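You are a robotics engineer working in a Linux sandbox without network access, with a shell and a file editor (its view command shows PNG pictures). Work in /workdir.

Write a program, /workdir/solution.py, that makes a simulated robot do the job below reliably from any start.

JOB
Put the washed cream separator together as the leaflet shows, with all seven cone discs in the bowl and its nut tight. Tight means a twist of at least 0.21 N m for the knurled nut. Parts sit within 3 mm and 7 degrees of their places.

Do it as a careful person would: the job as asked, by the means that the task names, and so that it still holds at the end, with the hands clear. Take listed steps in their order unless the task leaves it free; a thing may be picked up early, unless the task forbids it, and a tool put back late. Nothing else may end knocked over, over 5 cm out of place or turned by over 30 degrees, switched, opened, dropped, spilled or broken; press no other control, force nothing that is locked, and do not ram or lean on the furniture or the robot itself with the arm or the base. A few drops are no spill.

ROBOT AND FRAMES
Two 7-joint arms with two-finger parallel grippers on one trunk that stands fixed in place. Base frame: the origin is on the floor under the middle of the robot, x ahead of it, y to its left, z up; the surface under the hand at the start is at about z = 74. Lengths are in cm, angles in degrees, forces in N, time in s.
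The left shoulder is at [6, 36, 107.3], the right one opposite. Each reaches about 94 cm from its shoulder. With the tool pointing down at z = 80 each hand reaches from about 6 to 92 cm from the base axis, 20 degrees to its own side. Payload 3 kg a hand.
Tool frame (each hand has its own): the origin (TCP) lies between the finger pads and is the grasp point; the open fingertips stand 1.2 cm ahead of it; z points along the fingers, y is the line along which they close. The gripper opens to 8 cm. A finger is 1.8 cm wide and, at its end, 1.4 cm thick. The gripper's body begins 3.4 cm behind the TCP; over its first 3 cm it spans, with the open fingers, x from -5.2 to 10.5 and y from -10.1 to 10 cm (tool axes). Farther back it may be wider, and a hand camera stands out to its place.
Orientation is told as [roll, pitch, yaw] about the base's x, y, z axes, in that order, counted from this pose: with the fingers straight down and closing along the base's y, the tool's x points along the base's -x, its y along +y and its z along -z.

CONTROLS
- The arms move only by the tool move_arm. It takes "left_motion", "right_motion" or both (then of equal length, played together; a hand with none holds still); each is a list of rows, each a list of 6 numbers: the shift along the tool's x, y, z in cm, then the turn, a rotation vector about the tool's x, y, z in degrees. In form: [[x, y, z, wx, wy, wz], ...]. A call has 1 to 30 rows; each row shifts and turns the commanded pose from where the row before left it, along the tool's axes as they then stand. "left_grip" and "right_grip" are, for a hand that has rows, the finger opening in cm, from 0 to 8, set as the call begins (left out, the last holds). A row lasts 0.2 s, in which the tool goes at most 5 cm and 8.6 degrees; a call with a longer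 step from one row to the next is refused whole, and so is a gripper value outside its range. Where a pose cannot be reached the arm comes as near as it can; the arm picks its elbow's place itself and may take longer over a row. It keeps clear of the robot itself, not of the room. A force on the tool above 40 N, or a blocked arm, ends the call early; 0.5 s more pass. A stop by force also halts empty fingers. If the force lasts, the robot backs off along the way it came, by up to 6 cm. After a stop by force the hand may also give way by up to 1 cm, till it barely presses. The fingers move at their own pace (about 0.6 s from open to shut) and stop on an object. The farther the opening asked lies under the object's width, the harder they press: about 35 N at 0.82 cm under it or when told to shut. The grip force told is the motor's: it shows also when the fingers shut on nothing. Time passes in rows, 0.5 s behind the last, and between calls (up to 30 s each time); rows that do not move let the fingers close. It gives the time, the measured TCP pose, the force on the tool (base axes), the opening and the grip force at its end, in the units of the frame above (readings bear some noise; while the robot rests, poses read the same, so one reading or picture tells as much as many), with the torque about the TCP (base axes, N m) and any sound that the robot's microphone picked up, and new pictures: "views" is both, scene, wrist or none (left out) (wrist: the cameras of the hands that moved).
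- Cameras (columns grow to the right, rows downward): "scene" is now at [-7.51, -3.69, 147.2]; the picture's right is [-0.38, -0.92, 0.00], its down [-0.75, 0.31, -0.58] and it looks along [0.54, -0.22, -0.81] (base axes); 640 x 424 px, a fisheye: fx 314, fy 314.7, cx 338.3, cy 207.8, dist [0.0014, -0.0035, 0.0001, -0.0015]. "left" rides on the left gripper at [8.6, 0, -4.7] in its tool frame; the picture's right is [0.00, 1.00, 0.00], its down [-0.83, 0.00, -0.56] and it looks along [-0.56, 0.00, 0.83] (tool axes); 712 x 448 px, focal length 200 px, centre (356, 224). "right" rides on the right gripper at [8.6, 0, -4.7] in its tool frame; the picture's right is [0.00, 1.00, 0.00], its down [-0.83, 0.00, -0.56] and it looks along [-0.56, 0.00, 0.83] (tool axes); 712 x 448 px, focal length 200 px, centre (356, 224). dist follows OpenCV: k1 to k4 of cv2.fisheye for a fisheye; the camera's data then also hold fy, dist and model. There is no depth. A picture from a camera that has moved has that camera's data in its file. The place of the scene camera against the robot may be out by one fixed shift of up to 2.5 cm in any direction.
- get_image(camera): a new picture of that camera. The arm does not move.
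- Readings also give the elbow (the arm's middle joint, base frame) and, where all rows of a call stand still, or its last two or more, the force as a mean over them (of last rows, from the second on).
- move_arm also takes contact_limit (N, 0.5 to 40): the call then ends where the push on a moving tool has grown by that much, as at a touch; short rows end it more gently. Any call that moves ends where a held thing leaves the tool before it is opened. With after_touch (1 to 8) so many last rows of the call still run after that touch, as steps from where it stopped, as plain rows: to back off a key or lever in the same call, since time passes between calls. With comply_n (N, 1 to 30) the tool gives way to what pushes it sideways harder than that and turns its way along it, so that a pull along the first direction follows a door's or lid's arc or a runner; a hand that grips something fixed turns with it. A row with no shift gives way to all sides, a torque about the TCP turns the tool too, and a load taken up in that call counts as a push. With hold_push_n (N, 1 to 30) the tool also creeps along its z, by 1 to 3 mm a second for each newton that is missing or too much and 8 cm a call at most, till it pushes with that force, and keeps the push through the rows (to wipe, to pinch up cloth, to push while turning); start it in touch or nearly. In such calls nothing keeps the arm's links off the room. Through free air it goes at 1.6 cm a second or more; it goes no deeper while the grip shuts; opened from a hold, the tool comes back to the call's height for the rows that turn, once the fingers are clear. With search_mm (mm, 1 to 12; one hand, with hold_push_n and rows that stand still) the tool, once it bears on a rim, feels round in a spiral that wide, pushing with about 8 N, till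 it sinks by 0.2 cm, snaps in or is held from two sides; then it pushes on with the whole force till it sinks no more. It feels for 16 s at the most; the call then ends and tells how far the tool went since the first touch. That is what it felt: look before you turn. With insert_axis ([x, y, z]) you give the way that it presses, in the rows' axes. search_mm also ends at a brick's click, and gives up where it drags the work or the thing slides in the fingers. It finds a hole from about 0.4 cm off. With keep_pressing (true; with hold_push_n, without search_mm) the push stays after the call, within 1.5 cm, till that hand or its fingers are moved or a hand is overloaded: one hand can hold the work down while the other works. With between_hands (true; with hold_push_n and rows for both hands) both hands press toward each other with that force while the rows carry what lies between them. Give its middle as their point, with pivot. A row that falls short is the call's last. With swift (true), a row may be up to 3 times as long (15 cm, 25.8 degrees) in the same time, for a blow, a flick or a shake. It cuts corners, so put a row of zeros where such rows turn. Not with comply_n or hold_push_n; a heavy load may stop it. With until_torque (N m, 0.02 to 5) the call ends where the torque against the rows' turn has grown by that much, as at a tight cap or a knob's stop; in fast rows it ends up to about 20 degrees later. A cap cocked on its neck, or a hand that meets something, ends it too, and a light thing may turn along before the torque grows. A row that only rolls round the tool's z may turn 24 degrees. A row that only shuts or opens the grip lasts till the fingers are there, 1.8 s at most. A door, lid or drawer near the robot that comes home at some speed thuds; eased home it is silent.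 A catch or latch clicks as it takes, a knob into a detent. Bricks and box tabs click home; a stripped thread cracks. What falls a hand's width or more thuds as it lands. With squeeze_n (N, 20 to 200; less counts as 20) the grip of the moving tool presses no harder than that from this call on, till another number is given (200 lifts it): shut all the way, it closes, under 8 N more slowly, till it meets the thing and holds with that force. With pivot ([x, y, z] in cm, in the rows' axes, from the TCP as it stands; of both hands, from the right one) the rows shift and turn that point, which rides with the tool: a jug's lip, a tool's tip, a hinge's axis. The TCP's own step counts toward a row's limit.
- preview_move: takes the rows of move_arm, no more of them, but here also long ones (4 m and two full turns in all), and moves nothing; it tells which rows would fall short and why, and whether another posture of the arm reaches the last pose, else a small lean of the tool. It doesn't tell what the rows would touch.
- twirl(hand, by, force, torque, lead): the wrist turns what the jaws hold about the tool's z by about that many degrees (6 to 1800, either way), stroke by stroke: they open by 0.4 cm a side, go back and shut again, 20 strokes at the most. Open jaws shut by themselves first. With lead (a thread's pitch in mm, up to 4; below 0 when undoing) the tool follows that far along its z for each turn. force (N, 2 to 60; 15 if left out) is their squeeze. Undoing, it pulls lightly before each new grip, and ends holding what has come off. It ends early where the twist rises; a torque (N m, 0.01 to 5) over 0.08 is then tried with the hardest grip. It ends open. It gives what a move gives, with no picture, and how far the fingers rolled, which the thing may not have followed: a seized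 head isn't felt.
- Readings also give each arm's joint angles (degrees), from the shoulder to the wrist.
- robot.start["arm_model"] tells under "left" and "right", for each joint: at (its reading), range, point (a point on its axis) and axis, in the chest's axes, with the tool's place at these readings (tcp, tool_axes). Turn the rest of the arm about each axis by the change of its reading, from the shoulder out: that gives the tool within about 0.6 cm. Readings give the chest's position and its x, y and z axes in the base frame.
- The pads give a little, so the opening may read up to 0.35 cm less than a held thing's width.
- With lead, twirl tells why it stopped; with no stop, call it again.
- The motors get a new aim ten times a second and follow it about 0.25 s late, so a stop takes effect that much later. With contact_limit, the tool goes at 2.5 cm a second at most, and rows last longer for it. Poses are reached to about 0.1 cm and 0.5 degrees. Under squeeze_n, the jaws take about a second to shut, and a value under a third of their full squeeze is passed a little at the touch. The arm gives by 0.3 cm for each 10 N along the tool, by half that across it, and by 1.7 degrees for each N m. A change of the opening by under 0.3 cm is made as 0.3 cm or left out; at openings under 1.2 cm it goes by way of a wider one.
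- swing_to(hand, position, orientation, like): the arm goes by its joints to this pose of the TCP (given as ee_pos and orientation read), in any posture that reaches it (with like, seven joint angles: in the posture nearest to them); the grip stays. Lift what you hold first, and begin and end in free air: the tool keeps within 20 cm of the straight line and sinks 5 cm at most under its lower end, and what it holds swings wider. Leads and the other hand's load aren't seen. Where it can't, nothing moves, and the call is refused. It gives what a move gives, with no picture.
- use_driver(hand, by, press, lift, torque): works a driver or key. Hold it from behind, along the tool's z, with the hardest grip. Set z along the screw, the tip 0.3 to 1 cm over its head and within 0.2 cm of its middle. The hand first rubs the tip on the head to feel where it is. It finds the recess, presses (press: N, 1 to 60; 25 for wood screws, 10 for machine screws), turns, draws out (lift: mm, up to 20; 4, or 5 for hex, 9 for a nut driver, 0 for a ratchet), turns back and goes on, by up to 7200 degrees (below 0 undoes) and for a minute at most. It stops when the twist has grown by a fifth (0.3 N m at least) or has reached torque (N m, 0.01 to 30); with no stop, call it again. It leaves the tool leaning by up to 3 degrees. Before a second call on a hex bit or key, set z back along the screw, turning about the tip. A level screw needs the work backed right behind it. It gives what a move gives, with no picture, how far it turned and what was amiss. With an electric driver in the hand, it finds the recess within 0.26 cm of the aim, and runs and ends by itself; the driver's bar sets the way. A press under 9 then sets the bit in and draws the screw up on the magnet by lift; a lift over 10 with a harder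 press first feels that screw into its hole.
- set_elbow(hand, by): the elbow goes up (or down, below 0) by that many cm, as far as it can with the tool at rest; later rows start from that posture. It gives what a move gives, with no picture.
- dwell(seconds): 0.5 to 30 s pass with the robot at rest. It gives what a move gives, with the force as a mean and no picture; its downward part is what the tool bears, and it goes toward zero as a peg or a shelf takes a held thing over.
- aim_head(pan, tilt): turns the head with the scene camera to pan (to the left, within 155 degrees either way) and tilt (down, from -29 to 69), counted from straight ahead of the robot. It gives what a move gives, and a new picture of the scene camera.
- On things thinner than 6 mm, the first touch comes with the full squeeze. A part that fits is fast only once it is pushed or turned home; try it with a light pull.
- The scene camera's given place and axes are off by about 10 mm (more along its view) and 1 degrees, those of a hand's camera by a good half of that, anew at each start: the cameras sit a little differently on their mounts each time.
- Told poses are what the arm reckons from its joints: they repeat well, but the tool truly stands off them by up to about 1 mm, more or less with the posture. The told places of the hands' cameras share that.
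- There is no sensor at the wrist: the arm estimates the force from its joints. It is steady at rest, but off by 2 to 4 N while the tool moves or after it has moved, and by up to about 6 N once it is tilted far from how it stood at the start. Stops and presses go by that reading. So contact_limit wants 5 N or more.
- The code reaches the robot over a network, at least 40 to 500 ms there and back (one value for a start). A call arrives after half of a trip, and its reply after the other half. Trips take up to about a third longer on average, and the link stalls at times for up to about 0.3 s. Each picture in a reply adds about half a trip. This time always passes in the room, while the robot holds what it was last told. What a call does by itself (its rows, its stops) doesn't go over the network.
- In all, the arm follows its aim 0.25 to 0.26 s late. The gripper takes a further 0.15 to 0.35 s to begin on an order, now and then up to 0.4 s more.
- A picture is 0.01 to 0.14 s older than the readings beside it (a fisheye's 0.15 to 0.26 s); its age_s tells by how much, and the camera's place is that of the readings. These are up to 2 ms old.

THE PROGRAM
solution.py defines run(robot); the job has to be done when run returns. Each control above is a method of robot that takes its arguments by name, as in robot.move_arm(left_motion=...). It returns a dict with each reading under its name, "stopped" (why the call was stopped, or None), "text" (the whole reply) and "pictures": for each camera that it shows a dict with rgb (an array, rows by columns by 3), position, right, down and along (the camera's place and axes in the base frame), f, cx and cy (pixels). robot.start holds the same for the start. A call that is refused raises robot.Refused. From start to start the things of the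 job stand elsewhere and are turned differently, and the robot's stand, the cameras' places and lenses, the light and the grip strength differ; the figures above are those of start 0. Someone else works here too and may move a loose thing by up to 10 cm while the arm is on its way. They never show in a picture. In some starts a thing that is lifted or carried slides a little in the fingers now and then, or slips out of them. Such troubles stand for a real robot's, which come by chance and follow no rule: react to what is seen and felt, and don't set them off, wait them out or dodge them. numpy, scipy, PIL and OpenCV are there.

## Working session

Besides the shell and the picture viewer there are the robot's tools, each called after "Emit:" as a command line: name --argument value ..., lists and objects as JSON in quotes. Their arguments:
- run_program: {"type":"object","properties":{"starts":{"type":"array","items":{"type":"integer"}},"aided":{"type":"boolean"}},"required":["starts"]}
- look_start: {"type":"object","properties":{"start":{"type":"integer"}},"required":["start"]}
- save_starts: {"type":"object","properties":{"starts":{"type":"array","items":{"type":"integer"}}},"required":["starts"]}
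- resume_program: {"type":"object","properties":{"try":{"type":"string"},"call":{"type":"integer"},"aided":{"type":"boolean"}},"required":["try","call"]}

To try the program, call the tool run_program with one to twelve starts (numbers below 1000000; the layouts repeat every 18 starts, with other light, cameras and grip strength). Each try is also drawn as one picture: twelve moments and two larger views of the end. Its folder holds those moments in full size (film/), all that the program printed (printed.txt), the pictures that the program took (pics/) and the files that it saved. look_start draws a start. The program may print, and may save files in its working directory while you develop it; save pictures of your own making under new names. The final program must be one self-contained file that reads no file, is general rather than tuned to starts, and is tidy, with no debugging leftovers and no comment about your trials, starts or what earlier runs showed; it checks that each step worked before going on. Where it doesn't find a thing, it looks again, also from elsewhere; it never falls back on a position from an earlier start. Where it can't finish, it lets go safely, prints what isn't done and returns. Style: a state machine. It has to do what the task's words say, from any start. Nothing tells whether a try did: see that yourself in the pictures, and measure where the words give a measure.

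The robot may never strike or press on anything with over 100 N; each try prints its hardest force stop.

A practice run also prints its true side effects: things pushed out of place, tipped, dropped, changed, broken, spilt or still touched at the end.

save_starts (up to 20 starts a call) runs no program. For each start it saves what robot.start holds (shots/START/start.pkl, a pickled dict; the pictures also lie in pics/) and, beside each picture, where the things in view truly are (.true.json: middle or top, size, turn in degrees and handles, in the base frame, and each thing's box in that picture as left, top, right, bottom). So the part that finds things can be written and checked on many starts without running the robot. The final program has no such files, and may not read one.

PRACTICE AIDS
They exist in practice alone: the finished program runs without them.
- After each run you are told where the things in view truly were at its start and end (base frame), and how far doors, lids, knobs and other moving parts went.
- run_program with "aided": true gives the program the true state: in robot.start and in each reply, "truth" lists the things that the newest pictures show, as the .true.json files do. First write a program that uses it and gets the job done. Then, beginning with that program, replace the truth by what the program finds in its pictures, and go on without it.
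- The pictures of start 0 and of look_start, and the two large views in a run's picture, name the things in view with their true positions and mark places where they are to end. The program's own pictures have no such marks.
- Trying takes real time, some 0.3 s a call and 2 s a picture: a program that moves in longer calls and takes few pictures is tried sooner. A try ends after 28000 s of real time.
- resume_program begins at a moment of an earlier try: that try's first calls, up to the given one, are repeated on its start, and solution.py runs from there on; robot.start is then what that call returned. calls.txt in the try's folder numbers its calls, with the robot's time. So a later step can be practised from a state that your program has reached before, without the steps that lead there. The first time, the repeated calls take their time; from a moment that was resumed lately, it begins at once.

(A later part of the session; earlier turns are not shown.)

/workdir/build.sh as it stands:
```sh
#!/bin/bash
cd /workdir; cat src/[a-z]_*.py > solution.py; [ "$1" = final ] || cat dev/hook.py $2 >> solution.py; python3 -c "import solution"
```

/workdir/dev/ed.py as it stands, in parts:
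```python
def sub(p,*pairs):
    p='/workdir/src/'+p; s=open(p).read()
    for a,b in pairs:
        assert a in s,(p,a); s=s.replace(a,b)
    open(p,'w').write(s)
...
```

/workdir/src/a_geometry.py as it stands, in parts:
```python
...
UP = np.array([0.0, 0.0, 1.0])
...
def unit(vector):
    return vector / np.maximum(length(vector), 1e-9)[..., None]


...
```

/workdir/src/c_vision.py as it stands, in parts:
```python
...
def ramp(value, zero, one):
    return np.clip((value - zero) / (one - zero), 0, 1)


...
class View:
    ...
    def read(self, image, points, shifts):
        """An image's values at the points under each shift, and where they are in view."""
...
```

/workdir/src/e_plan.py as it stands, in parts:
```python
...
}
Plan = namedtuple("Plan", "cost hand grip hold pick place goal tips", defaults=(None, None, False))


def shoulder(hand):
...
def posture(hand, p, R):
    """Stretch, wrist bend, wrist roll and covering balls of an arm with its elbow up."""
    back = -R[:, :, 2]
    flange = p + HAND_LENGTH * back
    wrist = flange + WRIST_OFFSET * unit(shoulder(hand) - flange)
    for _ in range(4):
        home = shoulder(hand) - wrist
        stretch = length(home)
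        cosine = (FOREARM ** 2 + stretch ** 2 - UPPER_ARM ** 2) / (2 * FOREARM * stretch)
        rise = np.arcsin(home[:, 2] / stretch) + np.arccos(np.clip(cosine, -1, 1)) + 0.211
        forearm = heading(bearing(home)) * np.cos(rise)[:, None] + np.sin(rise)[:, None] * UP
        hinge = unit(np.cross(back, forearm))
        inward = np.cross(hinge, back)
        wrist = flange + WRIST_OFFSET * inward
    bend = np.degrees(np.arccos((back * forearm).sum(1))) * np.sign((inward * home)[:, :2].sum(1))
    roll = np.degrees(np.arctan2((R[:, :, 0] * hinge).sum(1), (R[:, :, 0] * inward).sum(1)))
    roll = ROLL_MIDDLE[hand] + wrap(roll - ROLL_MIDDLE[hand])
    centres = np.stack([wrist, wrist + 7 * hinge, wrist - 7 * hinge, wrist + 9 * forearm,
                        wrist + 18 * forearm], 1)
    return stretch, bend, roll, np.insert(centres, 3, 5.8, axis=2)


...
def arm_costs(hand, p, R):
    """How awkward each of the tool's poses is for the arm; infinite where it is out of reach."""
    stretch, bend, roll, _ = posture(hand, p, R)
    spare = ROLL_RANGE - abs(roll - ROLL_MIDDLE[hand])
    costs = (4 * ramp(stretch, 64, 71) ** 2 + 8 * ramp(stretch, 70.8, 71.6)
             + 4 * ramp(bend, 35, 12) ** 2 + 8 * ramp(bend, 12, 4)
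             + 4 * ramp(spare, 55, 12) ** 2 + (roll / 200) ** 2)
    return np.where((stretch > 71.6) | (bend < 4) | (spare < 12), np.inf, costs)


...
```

```bash
cd /workdir; cat dev/ed.py; cat dev/t_plan.py; cat dev/t_fall.py; grep -n "posture(" src/*.py dev/*.py | grep -v "^dev/old"; OMP_NUM_THREADS=1 python3 /tmp/a.py 2>&1 | tail -50
```

```text
def sub(p,*pairs):
    p='/workdir/src/'+p; s=open(p).read()
    for a,b in pairs:
        assert a in s,(p,a); s=s.replace(a,b)
    open(p,'w').write(s)
def cut(p,a,b,new):
    p='/workdir/src/'+p; s=open(p).read(); i=s.index(a); j=s.index(b,i) if b else len(s); open(p,'w').write(s[:i]+new+s[j:])
exec(open('/workdir/dev/use.py').read())
class Rb: start={}
for n in (map(int,sys.argv[1:]) if sys.argv[1:] else range(18)):
    J=Job(Rb); S=J.scene=loadscene(n); o=''; t0=time.time()
    while J.step<len(STEPS):
        x=next(J.options(),None); k=STEPS[J.step][0]
        if not x: o+=k+':NONE '; t=J.loose_parts(J.step)[0]
        else:
            t,P=x; J.hand=P.hand; tilt=Pose(R=P.place.R@FINGERS_DOWN).tilt
            o+=(t.kind[:2]+':' if t.kind!='disc' else '')+P.hand[0].upper()+(f"{tilt:.0f}" if tilt>1 else '')+(f"({P.cost:.0f})" if P.cost>6 else '')+('* ' if not S.on_stack(P.goal) else ' ')
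            if not S.on_stack(P.goal): S.loose[S.loose.index(t)]=Thing(t.kind,P.goal); continue
        S.loose.remove(t); S.stack.append(Thing(k,S.seat(J.step)))
    print(n,o,round(time.time()-t0),flush=True)
# offline: can the planner recover a fallen part?  t_fall.py kind tilt count
exec(open('/workdir/dev/use.py').read())
class Rb: start={}
kind,tilt,N=sys.argv[1],float(sys.argv[2]),int(sys.argv[3]); K=[k for k,_ in STEPS]; step=K.index(kind)+(6 if kind=='disc' else 0); res=[]; t0=time.time()
def case(i):
    rng=np.random.default_rng(i); J=Job(Rb); S=J.scene=loadscene(i); S.holder=Pose([t for t in S.loose if t.kind=='stopper'][0].pose.p); J.set_aside=list(SHAPES)
    while J.step<step: S.loose.remove(J.loose_parts(J.step)[0]); S.stack.append(Thing(K[J.step],S.seat(J.step)))
    t=J.loose_parts(step)[0]; sh=t.shape
    for _ in range(300):
        R=turn(tilt*heading(rng.uniform(0,360))); m=t.pose.p+np.r_[rng.normal(0,6,2),0]; p=Pose(m-R[:,2]*sh.height/2,R); p=p.shifted((TABLE+BOARD*S.over_board(m)-sh.lowest(p))*UP)
        pts=p(np.vstack([sh.circle(r,z,1)[:,:3] for r,z in sh.outline]))
        if clearance(np.insert(pts,3,0,axis=1),S.columns(S.others(t))).min()>-.02 and S.on_table(pts,0).all(): break
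    S.loose[S.loose.index(t)]=Thing(kind,p); return J,S,p
if __name__=='__main__':
  for i in range(N):
    J,S,p=case(i); o=[]
    for _ in range(5):
        x=next(J.options(),None)
        if not x: o.append('NONE'); break
        t,P=x; J.hand=P.hand; J.tried.append(P.pick); tl=lambda q:Pose(R=q.R@FINGERS_DOWN).tilt
        if S.on_stack(P.goal): o.append('ok' if P.cost<12 else 'ok%.0f'%P.cost); break
        o.append('%.0f(%.0f)'%(P.goal.tilt,P.cost)); g=P.goal
        if abs(g.tilt-t.pose.tilt)>30 and g.tilt>3: g=Pose(g.at_height(TABLE).p)
        S.loose[S.loose.index(t)]=Thing(kind,g)
    res.append(f'{i}:'+'>'.join(o))
  print(kind,tilt,'fail',sum('ok' not in r for r in res),'of',N,'%.0fs each'%((time.time()-t0)/N),' '.join(res))
src/e_plan.py:54:def posture(hand, p, R):
src/e_plan.py:89:    stretch, bend, roll, _ = posture(hand, p, R)
src/e_plan.py:106:        body = np.hstack([carried(BODY_BALLS, p[ok], R[ok]), posture(hand, p[ok], R[ok])[3]])
src/f_arms.py:95:        roll = posture(hand, ends, np.array([start.R, end.R]))[2]
src/f_arms.py:118:            swept = np.hstack([carried(np.vstack(balls), p, R), posture(hand, p, R)[3]])
dev/rec.py:10:            po=posture(h,t.p[None],t.R[None])
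025_start1 39 [68.56 29.32 82.15] z [ 0.82  0.47 -0.31] tilt 72 tw 126 bend 56 J [-96. -94. 111. 128.  -1. -17. -77.] elbow [ 17.   6. 102.] wrist [48. 27. 91.] model [52. 23. 96.]
025_start10 39 [63.   25.44 82.28] z [ 0.8   0.47 -0.37] tilt 68 tw 119 bend 56 J [-87. -86. 115. 136.   7. -14. -86.] elbow [ 12.   4. 106.] wrist [42. 23. 91.] model [48. 20. 98.]
025_start10 41 [63.03 25.62 82.43] z [ 0.8   0.47 -0.37] tilt 68 tw 119 bend 56 J [-87. -86. 116. 137.   8. -15. -87.] elbow [ 12.   4. 106.] wrist [42. 24. 91.] model [48. 20. 98.]
025_start10 429 [53.57 47.21 77.25] z [ 0.3   0.77 -0.57] tilt 56 tw 101 bend 51 J [-108.  -71.  123.  144.   10.   -3.  -87.] elbow [ 22.   8. 113.] wrist [39. 35. 89.] model [47. 37. 96.]
025_start13 94 [68.98 -5.9  84.19] z [ 0.94 -0.12 -0.31] tilt 72 tw 127 bend 50 J [-86. -94. 106. 116. -11. -17. -73.] elbow [ 12.  -4. 103.] wrist [ 49. -12.  93.] model [51. -8. 98.]
025_start13 105 [66.67 31.3  85.62] z [ 0.19 -0.49 -0.85] tilt 32 tw 56 bend 36 J [-65.  58.  64. 120. -41.  29. -50.] elbow [ 25.  59. 121.] wrist [ 55.  43. 100.] model [ 56.  36. 105.]
025_start3 38 [63.31 29.26 82.21] z [ 0.73  0.57 -0.37] tilt 68 tw 114 bend 57 J [-90. -85. 115. 136.   6.  -9. -84.] elbow [ 13.   4. 106.] wrist [43. 25. 91.] model [49. 22. 98.]
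025_start4 39 [78.85 18.01 82.1 ] z [ 0.92  0.25 -0.3 ] tilt 72 tw 132 bend 45 J [-107.  -98.  105.  103.   -6.  -17.  -76.] elbow [ 22.   9. 101.] wrist [58. 21. 90.] model [61. 17. 96.]
025_start4 196 [81.48 30.24 85.72] z [ 0.76  0.58 -0.3 ] tilt 73 tw 112 bend 51 J [-113.  -95.  108.  100.   26.    2. -106.] elbow [ 26.  10. 102.] wrist [60. 24. 90.] model [64. 24. 99.]
twist 0 20 7064 max tilt 72 wrist err [ 2.49  6.73 15.95] lower by [0.   3.16]
twist 20 40 216 max tilt 59 wrist err [ 2.31  8.99 15.19] lower by [0.13 4.86]
twist 40 50 77 max tilt 56 wrist err [2.19 8.71 9.07] lower by [0.5  5.53]
twist 50 60 96 max tilt 61 wrist err [ 5.01 10.62 12.21] lower by [1.98 5.66]
twist 60 70 75 max tilt 58 wrist err [ 0.78 10.45 17.  ] lower by [-0.03  5.73]
twist 70 80 84 max tilt 57 wrist err [ 6.18 11.24 13.86] lower by [3.4  8.79]
twist 80 90 73 max tilt 72 wrist err [11.67 14.06 14.82] lower by [6.93 9.62]
twist 90 110 135 max tilt 73 wrist err [ 1.96 10.1  16.58] lower by [ 1.32 14.29]
twist 110 181 262 max tilt 73 wrist err [ 6.78  9.63 10.18] lower by [4.6  9.24]

('021_start45', 1) 3 tw 64 tilt 23 zmin 76 lower -0.3
('023_start51', 10) 3 tw 76 tilt 16 zmin 77 lower -0.0
('023_start51', 15) 4 tw 77 tilt 46 zmin 79 lower 3.9
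('023_start51', 16) 21 tw 80 tilt 53 zmin 76 lower 8.8
('023_start57', 1) 3 tw 72 tilt 23 zmin 76 lower 2.6
('023_start64', 11) 3 tw 69 tilt 54 zmin 78 lower 0.3
('023_start64', 12) 6 tw 108 tilt 54 zmin 76 lower 0.0
[[  4.13 105.32 -16.14]
 [  7.01 110.36 -14.61]
 [ 29.87 127.92  27.15]
 [ 53.97 139.14  37.44]
 [ 65.06 139.96  38.64]]
```

```bash
cd /workdir; cat src/d_scene.py
```

```text
# ---------------------------------------------------------------------------- the scene

SEEN = 0.3


def column(pose, half, radius, top, bore=-np.inf):
    """An obstacle that stands on the table: a rounded box or a tube, as one row of numbers."""
    return [*pose.p[:2], *pose.R[:2, 0], *half, radius, bore, top]


def columns_of(thing):
    """A few columns that cover a thing in its present pose; a casing's wall is a tube."""
    pose, shape = thing.pose, thing.shape
    radii, heights = np.vstack([shape.outline, np.mean(shape.sides, 1)]).T
    centres = pose(np.outer(heights, UP))
    tops = centres[:, 2] + radii * np.sin(np.radians(pose.tilt))
    wall = (thing.kind in CASINGS and pose.tilt < 3) & (radii > 4.5) & (heights > 1.5)
    bores = np.where(wall, radii - 0.32, -np.inf)
    kept = []
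    for i in np.argsort(-tops - radii):
        if not any(tops[j] > tops[i] - 0.2 and bores[j] <= bores[i] + 0.4
                   and radii[j] + 0.2 > radii[i] + length(centres[i, :2] - centres[j, :2])
                   for j in kept):
            kept.append(i)
    columns = [column(Pose(centres[i]), (0, 0), radii[i], tops[i], bores[i]) for i in kept]
    if thing.kind in SPOUT_YAW:
        for point in pose(lattice([5.9, 7.1, 8.3, 9.5], [0], [3.5])):
            columns.append(column(Pose(point), (0, 0), 1.1, point[2]))
    if thing.kind == "drive":
        columns += [column(pose, (6.2, 6.6), 0, TABLE + 0.8),
                    column(pose @ Pose([-5.2, 0, 0]), (0.8, 3.2), 0, TABLE + 3.4)]
    return columns


def clearance(balls, columns):
    """Distance from each ball (x, y, z, radius) to the nearest of the columns."""
    nearest = np.full(balls.shape[:-1], 50.0, np.float32)
    px, py, pz, size = np.moveaxis(balls.astype(np.float32), -1, 0)
    for x, y, cos, sin, half_x, half_y, radius, bore, top in np.array(columns, np.float32):
        a = abs((px - x) * cos + (py - y) * sin) - half_x
        b = abs((py - y) * cos - (px - x) * sin) - half_y
        aside = outside(a, b)
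        nearest = np.minimum(nearest, outside(np.maximum(aside - radius, bore - aside), pz - top))
    return nearest - size


def outside(a, b):
    """Signed distance to a corner, given the signed distances to its two faces."""
    return np.where((a > 0) & (b > 0), np.sqrt(a * a + b * b), np.maximum(a, b))


def best_pose(views, kind, poses, shifts=NO_SHIFT, scenery=()):
    """The pose and shift under which the views show the kind best."""
    scores = np.array([likeness(views, SHAPES[kind], pose, shifts, scenery, 150) for pose in poses])
    i, j = np.unravel_index(scores.argmax(), scores.shape)
    return poses[i].shifted(shifts[j])


def nearest_views(views, point, count=5):
    seeing = [view for view in views if view.sees(point + lattice([-2, 2], [-2, 2], [2])).any()]
    return sorted(seeing, key=lambda view: length(view.pose.p - point))[:count]


def fitted(views, thing, reaches, scenery):
    """The thing, fitted to the edges in the views and scored."""
    adjust(views, [thing], reaches, scenery)
    thing.score = likeness(views, thing.shape, thing.pose, scenery=scenery)[0]
    return thing


def refit(views, thing, reach, scenery):
    """The thing as the views show it, within a reach of where it was believed to be."""
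    pose = thing.pose
    for half, step in ((reach, 0.15), (0.15, 0.05)):
        shifts = lattice(span(half, step), span(half, step), [0])
        pose = best_pose(views, thing.kind, [pose], shifts, scenery)
    if thing.kind == "base" or pose.tilt > 3:
        return fitted(views, Thing(thing.kind, pose, (1, 1, 0.3, 4, 4, 5)), (3, 2, 2, 1.5), scenery)
    return fitted(views, Thing(thing.kind, pose), (2, 1.5, 1.5), scenery)


def refit_held(views, thing, tool, scenery):
    """A thing in the fingers, where it may have slid or swung between the pads."""
    swung = [tool @ Pose(R=turn([0, pitch, 0])) @ tool.inverse() @ thing.pose
             for pitch in span(24, 3)]
    down = lattice([0], [0], np.arange(-1.6, -0.2, 0.08))
    anywhere = lattice(span(1.2, 0.12), span(0.1, 0.1), span(1.2, 0.12)) @ tool.R.T
    best = None
    for poses, shifts, margin in (([thing.pose], NO_SHIFT, 0), ([thing.pose], down, 0.05),
                                  (swung, NO_SHIFT, 0.05), (swung, anywhere, 0.12)):
        pose = best_pose(views, thing.kind, poses, shifts, scenery)
        found = fitted(views, Thing(thing.kind, pose, (0.1, 0.1, 0.04, 1, 2, 1), tool),
                       (4, 3, 2, 1.5), scenery)
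        if not best or found.score > max(SEEN, best.score + margin):
            best = found
    return best


def refit_seated(views, thing, scenery):
    """A thing on the stack, where it may have stuck above its seat."""
    play = 0.3 if thing.kind == "float" else 0.03
    shifts = lattice(span(3 * play, 0.2), span(3 * play, 0.2), np.arange(-0.6, 4, 0.08))
    pose = best_pose(views, thing.kind, [thing.pose], shifts, scenery)
    if thing.kind in SPOUT_YAW:
        pose = best_yaw(views, Thing(thing.kind, pose), span(60, 2)).pose
    return fitted(views, Thing(thing.kind, pose, (play, play, 0.3, 3, 3, 3)), (3, 2, 1.5, 1.5),
                  scenery)


def fit_anyhow(views, kind, middle, scenery):
    """A thing of a kind that lies near a point in any attitude."""
    shape = SHAPES[kind]
    half = 0.9 + 0.15 * max(2 * shape.radius, shape.height)
    coarse, fine = (lattice(*[span(reach, reach / count)] * 3)
                    for reach, count in ((half, 5), (half / 5, 2)))
    hits = []
    for R in tilted(range(0, 91 if kind in REVERSIBLE else 181, 15)):
        pose = Pose(middle - R[:, 2] * shape.height / 2, R)
        pose = pose.shifted(max(0, TABLE - shape.lowest(pose)[2]) * UP)
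        shifts = coarse[shape.lowest(pose)[2] + coarse[:, 2] > TABLE - 0.5]
        scores = likeness(views, shape, pose, shifts, scenery, 70)
        hits.append((scores.max(), pose.shifted(shifts[scores.argmax()])))
    found = []
    for _, pose in sorted(hits, key=lambda hit: -hit[0])[:8] + hits[:1]:
        for reaches in ((6, 4, 4, 3, 2), (3, 2, 1.5)):
            pose = best_pose(views, kind, [pose], fine, scenery)
            frame = Pose(pose(shape.height / 2 * UP))
            thing = fitted(views, Thing(kind, pose, (1, 1, 1, 9, 9, 9), frame), reaches, scenery)
            if kind in SPOUT_YAW:
                thing = best_yaw(views, thing, span(180, 4))
            pose = thing.pose
        found.append(thing)
    return max(found, key=lambda thing: thing.score)


def yaw_scores(views, thing, yaws, scenery=()):
    """How well a thing's straight edges match the views when it is turned by each of the yaws."""
    shape = thing.shape
    if thing.kind in CHANNELS:
        shape, scenery = CHANNELS[thing.kind], [thing, *scenery]
    return np.array([likeness(views, shape, thing.pose @ Pose(R=spin(yaw)), NO_SHIFT, scenery,
                              2000)[0] for yaw in yaws])


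def best_yaw(views, thing, yaws):
    """The thing, turned about its axis so that its straight edges match the views."""
    near = nearest_views(views, thing.pose.p, 6)
    pose = thing.pose @ Pose(R=spin(yaws[yaw_scores(near, thing, yaws).argmax()]))
    return fitted(near, Thing(thing.kind, pose), (3, 2, 1.5), ())


def spout_turn(views, spout, scenery):
    """How far a spout's channel is seen turned from the spout's pose; NaN if it isn't seen."""
    yaws = span(180, 1.5)
    scores = yaw_scores(views, spout, yaws, scenery)
    return yaws[scores.argmax()] if scores.max() > SEEN else np.nan


class Scene:
    """Where everything stands: the drive, the loose parts, the stack and the furniture."""

    def __init__(self):
        self.drive = self.holder = None
        self.loose, self.stack = [], []
        self.boards, self.pegs, self.furniture = [], [], []

    @property
    def things(self):
        return [self.drive] + self.stack + self.loose

    def others(self, thing):
        return [other for other in self.things if other is not thing]

    def columns(self, things):
        fixed = self.boards + self.pegs + self.furniture
        return fixed + [row for thing in things for row in columns_of(thing)]

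    def seat(self, step):
        """Where the part of a step belongs: on its carrier, as near the axis as the play allows."""
        kind, height = STEPS[step]
        drive = self.drive.pose
        carriers = [drive] + [thing.pose for thing in self.stack if thing.kind in CASINGS]
        aside = (carriers[-1].p - drive.p) * [1, 1, 0]
        play = 0 if kind == "stopper" else min(0.09, length(aside))
        return Pose(drive.p + aside - play * unit(aside) + height * UP,
                    spin(drive.yaw + SPOUT_YAW.get(kind, 0)))

    def at_step(self, step, without):
        """The scene as it will be when a later step begins."""
        future = copy.copy(self)
        future.stack = [Thing(STEPS[i][0], self.seat(i)) for i in range(step)]
        left = [kind for kind, _ in STEPS[step:]]
        future.loose = [t for t in self.loose if t.kind in left and t is not without]
        return future

    def on_stack(self, pose):
        return length((pose.p - self.drive.pose.p)[:2]) < 5 and pose.p[2] > TABLE + 4

    def on_table(self, points, margin):
        local = self.drive.pose.local(points)
        return (abs(local[..., :2] - [11.7, 0]) < np.array([35.5, 66.3]) - margin).all(-1)

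    def table_area(self):
        corners = self.drive.pose(lattice([-24, 40], [-66, 66], [0]))
        return list(zip(corners.min(0), corners.max(0) - 1))[:2]

    def missing(self):
        """The kinds of the parts that have not been found."""
        wanted = [kind for kind, _ in STEPS]
        for thing in self.loose + self.stack:
            wanted.remove(thing.kind)
        return wanted

    def find_drive(self, views):
        """Find the drive in either camera's views; tells whether it is there."""
        for own in by_camera(views):
            for found in search(own, "drive", [Pose(TABLE * UP)], ((30, 90), (-54, 42)))[:1]:
                if found.score > (self.drive.score if self.drive else 0.35):
                    self.drive = best_yaw(own, found, span(42, 3))
                    self.find_furniture(own)
        return bool(self.drive)

    def find_parts(self, views):
        """Find the parts on the draining boards, and from them the boards; then the rest."""
        self.loose = []
        self.take_matches(views, RACK_HEIGHT.items())
        if not set(self.missing()) & set(RACK_HEIGHT):
            self.place_boards()
            kinds = self.missing()
            self.take_matches(views, [(kind, 0) for kind in kinds]
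                              + [(kind, BOARD) for kind in kinds if SHAPES[kind].radius < 4])
        return not self.missing()

    def take_matches(self, views, rests):
        """Search for kinds at their heights; where two claim one place, the better match wins."""
        matches = [thing for kind, height in rests
                   for thing in search(views, kind, [Pose((TABLE + height) * UP)],
                                       self.table_area(), 10 if kind == "disc" else 4)
                   if height != BOARD or self.over_board(thing.pose.p)]
        for thing in sorted(matches, key=lambda thing: -thing.score):
            if thing.score > 0.2 and thing.kind in self.missing() and self.has_room_for(thing):
                spout = thing.kind in SPOUT_YAW
                self.loose.append(best_yaw(views, thing, span(180, 3)) if spout else thing)

    def over_board(self, point):
        return clearance(np.array([[*point[:2], TABLE, 0]]), self.boards)[0] < 0.5

    def has_room_for(self, thing):
        return all(length((thing.middle - other.middle)[:2])
                   > 0.7 * (thing.shape.radius + other.shape.radius) for other in self.things)

    def knows(self, thing):
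        """Whether a match is only a second sight of a known thing."""
        reach = 0.22 if self.on_stack(thing.pose) else 1.0
        return any(length(thing.middle - other.middle) < reach for other in self.things
                   if other.shape.colour == thing.shape.colour)

    def vanished(self, view, things):
        """Those of the things that the view ought to show clearly, and doesn't."""
        shifts, gone = lattice(span(0.45, 0.15), span(0.45, 0.15), [0]), []
        for thing in things:
            shape, pose, others = thing.shape, thing.pose, self.others(thing)
            if (length(pose.p - view.pose.p) < 35
                    and view.sees(view.edges(shape, pose)[0], others).mean() > 0.7
                    and likeness([view], shape, pose, shifts, others).max() < 0.2):
                gone.append(thing)
        return gone

    def sightings(self, views, kind, area):
        """Points at which a lost part may be: by its outline at rest, then by its colour."""
        shape, middles = SHAPES[kind], []
        rests = [shape.resting(R, TABLE + height) for height in (0, BOARD)
                 for R in tilted((0, *FALLEN_TILTS.get(kind, ())))]
        rests += [Pose((TABLE + RACK_HEIGHT[kind]) * UP)] if kind in RACK_HEIGHT else []
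        for thing in search(views, kind, rests, area, 14):
            if (thing.score > 0.2 and self.has_room_for(thing) and self.on_table(thing.middle, 1)
                    and clearance(np.append(thing.middle, 0), self.furniture) > 0
                    and all(length(thing.middle - middle) > 3 for middle in middles)):
                middles.append(thing.middle)
        yield from middles[:2]
        yield from self.strays(views, kind)

    def strays(self, views, kind):
        """Middles of the patches of a kind's colour that no known thing accounts for."""
        shape, drive = SHAPES[kind], self.drive.pose
        points = drive(np.vstack([
            lattice(np.arange(-24, 40, 0.6), span(66, 0.6), np.arange(0.4, 6.5, 0.7)),
            lattice(span(7, 0.6), span(7, 0.6), np.arange(6.7, 26, 0.7))]))
        votes = np.zeros(len(points))
        for view in views:
            colour, seen = view.read(view.tint(shape.colour, True), points, NO_SHIFT)
            votes += seen[0] & (colour[0] > 0.6)
        points = points[votes > 1]
        points = points[clearance(np.insert(points, 3, 0, axis=1), self.furniture) > 0.5]
        votes, vetoes = np.zeros((2, len(points)))
        for view in views:
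            colour, seen = view.read(view.tint(shape.colour, True), points, NO_SHIFT)
            seen = seen[0] & (length(points - view.pose.p) < 55)
            known = view.read(view.cover(self.things), points, NO_SHIFT)[0][0] > 0
            votes += (seen & ~known) * ramp(colour[0], 0.4, 1)
            vetoes += seen & ~known & (colour[0] < 0.3)
        points = points[(votes > 1.5) & (votes > 5 * vetoes)]
        size, middles = np.hypot(shape.radius, shape.height / 2), []
        points = points[thin_out(points, 4000)]
        while len(points) > 5 and len(middles) < 2:
            neighbours = cKDTree(points).query_ball_point(points, size, return_length=True)
            middle = points[neighbours.argmax()]
            for _ in range(3):
                middle = points[length(points - middle) < 1.6 * size].mean(0)
            middles.append(middle)
            points = points[length(points - middle) > 1.6 * size]
        return middles

    def calibrate(self, views):
        """Fit the cameras' mounts and the places of all things to one another."""
        mounts = [own[0].mount for own in by_camera(views)]
        for drifts in ([], [view.drift for view in views]):
            offsets = mounts + drifts + [thing.offset for thing in self.things]
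            adjust(views, self.things, (3, 2, 1.5, 1.5), offsets=offsets)
            self.loose = [refit(nearest_views(views, thing.pose.p), thing, 0.5, self.others(thing))
                          for thing in self.loose]

    def register(self, view):
        """Correct a view for the arm's small errors, by the drive and what stands on it."""
        marks = [self.drive] + [t for t in self.stack if t.kind not in ("ring", "disc", "float")]
        view.drift = Offset([0.05, 0.05, 0.015, 0.03, 0.03, 0.03])
        scenery = [thing for thing in self.things if thing not in marks]
        adjust([view], marks, (2.5, 2, 1.5), scenery, [view.drift])

    def place_boards(self):
        pegs = np.array([thing.pose.p for thing in self.loose if thing.kind in ("disc", "neck")])
        centre, size, yaw = cv2.minAreaRect(pegs[:, :2].astype(np.float32))
        ring, stopper = (next(thing.pose.p for thing in self.loose if thing.kind == kind)
                         for kind in ("ring", "stopper"))
        self.holder = Pose(stopper)
        large = Pose([*centre, 0], spin(yaw))
        small = Pose(ring + 1.2 * unit(ring - stopper), spin(bearing(ring - stopper) + 90))
        self.boards = [column(large, np.array(size) / 2 + 3.7, 0, TABLE + BOARD),
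                       column(small, (3.8, 10.6), 0, TABLE + BOARD)]
        self.pegs = [column(Pose(peg), (0, 0), 0.8, TABLE + 4.5) for peg in pegs]
        self.pegs += [column(Pose(stopper), (0, 0), 1.4, TABLE + 2.7),
                      column(small @ Pose([0, -6.4, 0]), (0, 0), 0.7, TABLE + 2.3)]

    def find_furniture(self, views):
        """Place the leaflet and the two walls beside the table."""
        poses = [self.drive.pose @ Pose([26, 0, 0], spin(yaw)) for yaw in span(24, 1.5)]
        pose = best_pose(views, "leaflet", poses, lattice(span(14, 0.35), span(24, 8), [0]))
        pose = best_pose(views, "leaflet", [pose], lattice([0], span(20, 0.3), [0]) @ pose.R.T)
        self.furniture = [column(pose @ Pose([(x + 17) / 2, 0, 0]), ((17 - x) / 2, 21.1), 0,
                                 TABLE + 3.1 + x * 1.73) for x in np.arange(0, 15, 1.5)]
        self.furniture += [column(self.drive.pose @ Pose([0, 77, 0]), (80, 10), 0, WALL_TOP),
                           column(self.drive.pose @ Pose([58, 0, 0]), (10, 80), 0, WALL_TOP)]
```

```bash
cd /workdir; cat > /tmp/e.py <<'EOF'
exec(open('/workdir/dev/ed.py').read())
sub('e_plan.py',
('''Plan = namedtuple("Plan", "cost hand grip hold pick place goal tips", defaults=(None, None, False))
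''','''Plan = namedtuple("Plan", "cost hand grip hold pick place goal tips", defaults=(None, None, False))
Posture = namedtuple("Posture", "stretch bend twist roll balls")
'''),
('''"""Stretch, wrist bend, wrist roll and covering balls of an arm with its elbow up."""''',
 '''"""The arm's stretch, wrist angles and covering balls for the tool's poses, elbow up."""'''),
('''    roll = np.degrees(np.arctan2((R[:, :, 0] * hinge)''','''    twist = np.degrees(np.arccos(np.clip((hinge * unit(np.cross(UP, home))).sum(1), -1, 1)))
    roll = np.degrees(np.arctan2((R[:, :, 0] * hinge)'''),
('return stretch, bend, roll, np.insert(centres, 3, 5.8, axis=2)','return Posture(stretch, bend, twist, roll, np.insert(centres, 3, 5.8, axis=2))'),
('stretch, bend, roll, _ = posture(hand, p, R)','stretch, bend, twist, roll, _ = posture(hand, p, R)'),
('''             + 4 * ramp(spare, 55, 12) ** 2 + (roll / 200) ** 2)
    return np.where((stretch > 71.6) | (bend < 4) | (spare < 12), np.inf, costs)''',
'''             + 6 * ramp(twist, 45, 85) ** 2 + 4 * ramp(spare, 55, 12) ** 2 + (roll / 200) ** 2)
    return np.where((stretch > 71.6) | (bend < 4) | (twist > 85) | (spare < 12), np.inf, costs)'''),
('posture(hand, p[ok], R[ok])[3]','posture(hand, p[ok], R[ok]).balls'))
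sub('f_arms.py',('np.array([start.R, end.R]))[2]','np.array([start.R, end.R])).roll'),('posture(hand, p, R)[3]','posture(hand, p, R).balls'))
EOF
python3 /tmp/e.py; ./build.sh; export OMP_NUM_THREADS=1; cat dev/use.py; (python3 dev/t_plan.py 0 1 2 3 4 5 6 7 8 > /tmp/p1.txt & python3 dev/t_plan.py 9 10 11 12 13 14 15 16 17 > /tmp/p2.txt; wait); cat /tmp/p1.txt /tmp/p2.txt > /tmp/p_tw.txt; cat /tmp/p_tw.txt; echo; diff <(sed 's/ [0-9]*$//' /tmp/p_after.txt) <(sed 's/ [0-9]*$//' /tmp/p_tw.txt) | grep '^<'
```

```text
import glob,json,pickle,sys,time,os
exec(''.join(open(f).read() for f in sorted(glob.glob('/workdir/src/[a-z]_*.py'))))
np.set_printoptions(precision=2,suppress=True,linewidth=200)
def loadpic(f):
    j=json.load(open(f[:-4]+'.json')); j['rgb']=cv2.imread(f)[...,::-1].copy(); return j
def loadview(f,m,w=8):
    p=loadpic(f); v=View(p,m,w); v.raw=p['rgb']; v.name=f; return v
KN={'bowl base':'base','rubber ring':'ring','cone disc':'disc','necked disc':'neck','bowl hood':'hood','milk spout':'milk','cream spout':'cream','float chamber':'chamber','float':'float','milk vat':'vat','vat stopper':'stopper','knurled nut':'nut','bowl nut':'nut'}
def truth(n):
    out=[]
    for t in json.load(open(f'/workdir/shots/{n%18}/pics/000_scene.true.json'))['things']:
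        p=np.r_[t['centre'][:2],t['foot_top_z'][0]]
        if 'spout' in t['name']: p-=2.5*heading(t['yaw'])
        out.append(Thing(KN[t['name']],Pose(p,spin(t['yaw'])),(.1,.1,.02,.1,.1,1)))
    return out
def overlay(v,things,centre,rad,size=360,rot=True):
    u=v.project(np.array(centre)); h=rad*v.focal/v.pose.local(np.array(centre))[2]; s=size/(2*h)
    A=np.array([[-s,0,size/2+s*u[0]],[0,-s,size/2+s*u[1]]]); raw=getattr(v,'raw',None)
    raw=(v.rgb.clip(0,255).astype(np.uint8) if raw is None else raw)
    im=cv2.warpAffine(raw,A,(size,size),flags=cv2.INTER_CUBIC)
    for t in things:
        P,_=v.edges(t.shape,t.pose); P=P[v.sees(P,[o for o in things if o is not t])]
        for q in v.project(P)@A[:,:2].T+A[:,2]:
            if 0<=q[0]<size-1 and 0<=q[1]<size-1: im[int(q[1]):int(q[1])+2,int(q[0]):int(q[0])+2]=(0,255,0)
    return im
def full(v,things=(),s=1):
    raw=getattr(v,'raw',None); im=(v.rgb.clip(0,255).astype(np.uint8) if raw is None else raw).copy()
    im[cv2.morphologyEx(v.free,cv2.MORPH_GRADIENT,np.ones((2,2),np.uint8))>0]=(0,255,255)
    im=cv2.resize(im,None,fx=s,fy=s,interpolation=cv2.INTER_CUBIC if s>=1 else cv2.INTER_AREA)
    for t in things:
        P,_=v.edges(t.shape,t.pose); P=P[v.sees(P,[o for o in things if o is not t])]
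        for q in (v.project(P)+.5)*s: im[int(q[1]),int(q[0])]=(0,255,0)
    return im[::-1,::-1].copy()
def label(im,t):
    im=np.ascontiguousarray(im); cv2.putText(im,str(t),(3,13),0,.45,(0,0,0),3); cv2.putText(im,str(t),(3,13),0,.45,(255,255,255),1); return im
def sheet(ims,c,f='/workdir/pics/m.png'):
    ims=list(ims)
    while len(ims)%c: ims.append(0*ims[0])
    cv2.imwrite(f,np.vstack([np.hstack(ims[i:i+c]) for i in range(0,len(ims),c)])[...,::-1])
def section(v,xy,rmax,z0,z1,res=.02,s=None):
    d=unit(np.r_[np.array(xy)-v.pose.p[:2],0]); s=np.array([d[1],-d[0],0]) if s is None else s
    r=np.arange(-rmax,rmax,res); z=np.arange(z1,z0,-res)
    P=np.r_[xy,0]+r[None,:,None]*s+z[:,None,None]*UP
    im=cv2.remap(v.raw,v.project(P).astype(np.float32),None,cv2.INTER_CUBIC)
    for a in range(-int(rmax),int(rmax)+1):
        for b in range(1,int(z1-z0)+1): cv2.circle(im,(int((a+rmax)/res),int((z1-z0-b)/res)),1,(0,255,0),-1)
    return im
def M1(h):
    m=Offset([.8]*6); m.value=np.array({'right':[.564,-.345,-.823,.062,-.297,.453],'left':[-.015,-.384,.156,.411,.064,-.016]}[h]); return m
def survey(n):
    M=pickle.load(open('/workdir/dev/mounts.pkl','rb')); V=[]
    for h in HANDS:
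        m=Offset([.8]*6); m.value=M[n,h]; V+=[loadview(f,m) for f in sorted(glob.glob(f'/workdir/runs/01[34]_start{n}/pics/*{h}.png'))]
    return V
def ortho(V,z=74,res=.3):
    xs=np.arange(125,15,-res); ys=np.arange(90,-95,-res); P=lattice(xs,ys,[z]); best=np.zeros(len(P)); im=np.zeros((len(P),3),np.uint8)
    for v in V:
        w=v.sees(P)/length(P-v.pose.p); k=w>best; best[k]=w[k]; im[k]=sample(v.rgb,v.project(P[k]))
    im=im.reshape(len(xs),len(ys),3)
    for x in range(20,125,20):
        for y in range(-80,90,20): cv2.circle(im,(int((90-y)/res),int((125-x)/res)),3 if (x,y)==(60,0) else 1,(0,255,0),-1)
    return im
def loadscene(n):
    d=pickle.load(open(f'/workdir/dev/scene{n%18}.pkl','rb')); S=Scene(); T=[Thing(k,Pose(p,R)) for k,p,R in d['things']]
    S.drive,S.loose=T[0],T[1:]; S.boards,S.pegs,S.furniture=([[*c[:7],-np.inf,c[-1]] for c in d[k]] for k in ('boards','pegs','furniture')); return S
def toolstr(t):
    u=Pose(R=t.R@FINGERS_DOWN); return f'{u.yaw:.0f}/{u.tilt:.0f}'
def fits(pat='*'):
    for f in sorted(glob.glob(f'/workdir/dev/fits/{pat}.pkl')): yield from pickle.load(open(f,'rb'))
def unpack(d):
    V=[]
    for p,m,dr,o in d['views']:
        M=Offset([1]*6); M.value=m; p=dict(p,rgb=cv2.imread(p['file'])[...,::-1].copy()); v=View(p,M,o); v.raw=p['rgb']; v.drift.value=dr; v.update(); V.append(v)
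    T=lambda t:Thing(t[0],Pose(t[1],t[2]))
    return V,T(d['thing']),Pose(*d['tool']),[T(t) for t in d['others']],T(d['found'])
def finds(pat='*'):
    for f in sorted(glob.glob(f'/workdir/dev/finds/{pat}.pkl')): yield from pickle.load(open(f,'rb'))
def unpack2(d):
    V=[]
    for p,m,dr,o in d['views']:
        M=Offset([1]*6); M.value=m; p=dict(p,rgb=cv2.imread(p['file'])[...,::-1].copy()); v=View(p,M,o); v.raw=p['rgb']; v.drift.value=dr; v.update(); V.append(v)
    T=lambda t:Thing(t[0],Pose(t[1],t[2])); S=Scene(); S.drive=T(d['drive']); S.loose=[T(t) for t in d['loose']]; S.stack=[T(t) for t in d['stack']]; S.boards,S.pegs,S.furniture=d['fixed']; S.holder=Pose(d['holder'])
    return V,S
0 ba:R8 ri:L L L L L L L L ne:L ho:L nu:L mi:R cr:R8 ch:R fl:R8 va:R st:L8  7
1 ba:L ri:L L L8 L8 L8 L8 L8 L8 ne:R ho:L nu:L16 mi:R cr:R8 ch:R fl:R16(7) va:R st:L  10
2 nu:R23(15)* ba:R ri:L L L L L L L L ne:L ho:L nu:L mi:R* mi:L cr:R8 ch:R fl:R va:R st:L  17
3 nu:L23(15)* ba:L ri:L L8 L8 L8 L8 L8 L8 L8 ne:L8 ho:L nu:L8 mi:R(6) cr:R8(8) ch:R8 fl:R8 va:R st:L  13
4 ba:L23(16) ri:L8 R R R R L8 L8 L8 ne:R ho:L8 nu:R8 mi:R cr:R ch:R fl:R16(12) va:R st:L8  9
5 mi:R8* ba:L16(8) ri:L L L L L L L8 L8 ne:L ho:L8 nu:L16 mi:L cr:R8(9) ch:R fl:R8 va:R st:L  13
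6 cr:L* ba:L29(22) ri:L L L L L L L L ne:L ho:L23(16) nu:L mi:R cr:R8 ch:R fl:R8 va:R st:L8  8
7 ba:R8 ri:L L L L L L L L ne:L ho:L nu:R mi:R cr:R8 ch:R fl:R va:R st:L8  7
8 ho:L34(25)* mi:R* ba:L23(12) ri:L8 L L L L L8 L8 L8 ne:L ho:L nu:L8 mi:R cr:R ch:R fl:R16(12) va:R23(12) st:L8  15
9 mi:R* fl:L16(16)* ba:R8 ri:R16(11) R R R R R R R8(7) ne:R ho:L16(7) nu:R8 mi:R cr:R ch:R fl:L16(7) va:R st:R16(9)  19
10 ba:L ri:L L8 L8 L8 R R R L8 ne:L8 ho:L8 nu:R mi:R cr:R8 ch:R16 fl:L8(6) va:R st:L  10
11 mi:R(9)* ba:L ri:L L L L L L8 L8 L8 ne:L8 ho:L8 nu:L8 mi:L cr:R ch:R8 fl:R va:R st:L  14
12 ba:R8 ri:R8 R R R R R R R ne:R ho:L8 nu:R mi:R cr:R8 ch:R fl:R8 va:R st:L8  9
13 mi:R(9)* ba:R ri:R R R R R R R R ne:R8 ho:L nu:L mi:R cr:R8(8) ch:R8 fl:R23(10) va:R st:R  16
14 mi:R(7)* cr:R16(15)* ba:L ri:L L L L R R R R ne:R ho:L nu:L8 mi:R cr:R8(7) ch:R8 fl:L8 va:R st:L  22
15 ba:L ri:L R R R R R R R ne:R8 ho:L nu:R mi:R(7) cr:R8(11) ch:R8 fl:R8 va:R st:R  8
16 mi:R8(7)* ba:L ri:L L L8 L8 L8 L8 L8 L8 ne:L ho:L nu:L mi:R cr:R8 ch:R8 fl:R8 va:R st:L  18
17 cr:L(13)* ba:L ri:L L L8 L8 L L8 L8 L8 ne:L8 ho:L8 nu:R mi:R cr:R(6) ch:R8 fl:R16(7) va:R st:L  14

< 3 nu:L23(13)* ba:L ri:L L8 L8 L8 L8 L8 L8 L8 ne:L8 ho:L nu:L8 mi:R(6) cr:R8(8) ch:R8 fl:R8 va:R st:L 
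< 8 ho:L34(24)* mi:R* ba:L23(12) ri:L8 L L L L L8 L8 L8 ne:L ho:L nu:L8 mi:R cr:R ch:R fl:R16(12) va:R23(12) st:L8 
< 13 mi:R(9)* ba:R ri:R R R R R R R R ne:R8 ho:L nu:L mi:R cr:R8(8) ch:R8 fl:R23(9) va:R st:R 
```

```bash
cd /workdir; grep -n "twist" src/e_plan.py; export OMP_NUM_THREADS=1; (timeout 560 python3 dev/t_fall.py base 108 12 > /tmp/f1.txt & timeout 560 python3 dev/t_fall.py stopper 90 12 > /tmp/f2.txt; wait); cat /tmp/f1.txt /tmp/f2.txt
```

```text
43:Posture = namedtuple("Posture", "stretch bend twist roll balls")
70:    twist = np.degrees(np.arccos(np.clip((hinge * unit(np.cross(UP, home))).sum(1), -1, 1)))
75:    return Posture(stretch, bend, twist, roll, np.insert(centres, 3, 5.8, axis=2))
91:    stretch, bend, twist, roll, _ = posture(hand, p, R)
95:             + 6 * ramp(twist, 45, 85) ** 2 + 4 * ramp(spare, 55, 12) ** 2 + (roll / 200) ** 2)
96:    return np.where((stretch > 71.6) | (bend < 4) | (twist > 85) | (spare < 12), np.inf, costs)
base 108.0 fail 2 of 12 1s each 0:16(19)>ok 1:30(15)>ok 2:16(20)>ok 3:16(16)>ok 4:23(15)>ok 5:108(115)>16(6)>ok 6:NONE 7:NONE 8:37(18)>ok 9:37(27)>ok 10:108(103)>16(1)>ok 11:37(27)>ok
stopper 90.0 fail 4 of 12 2s each 0:90(77)>0(58)>ok 1:ok23 2:NONE 3:90(80)>0(40)>ok 4:0(43)>ok 5:0(31)>ok 6:NONE 7:90(79)>0(50)>ok 8:NONE 9:NONE 10:0(50)>ok 11:90(78)>0(37)>ok
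```

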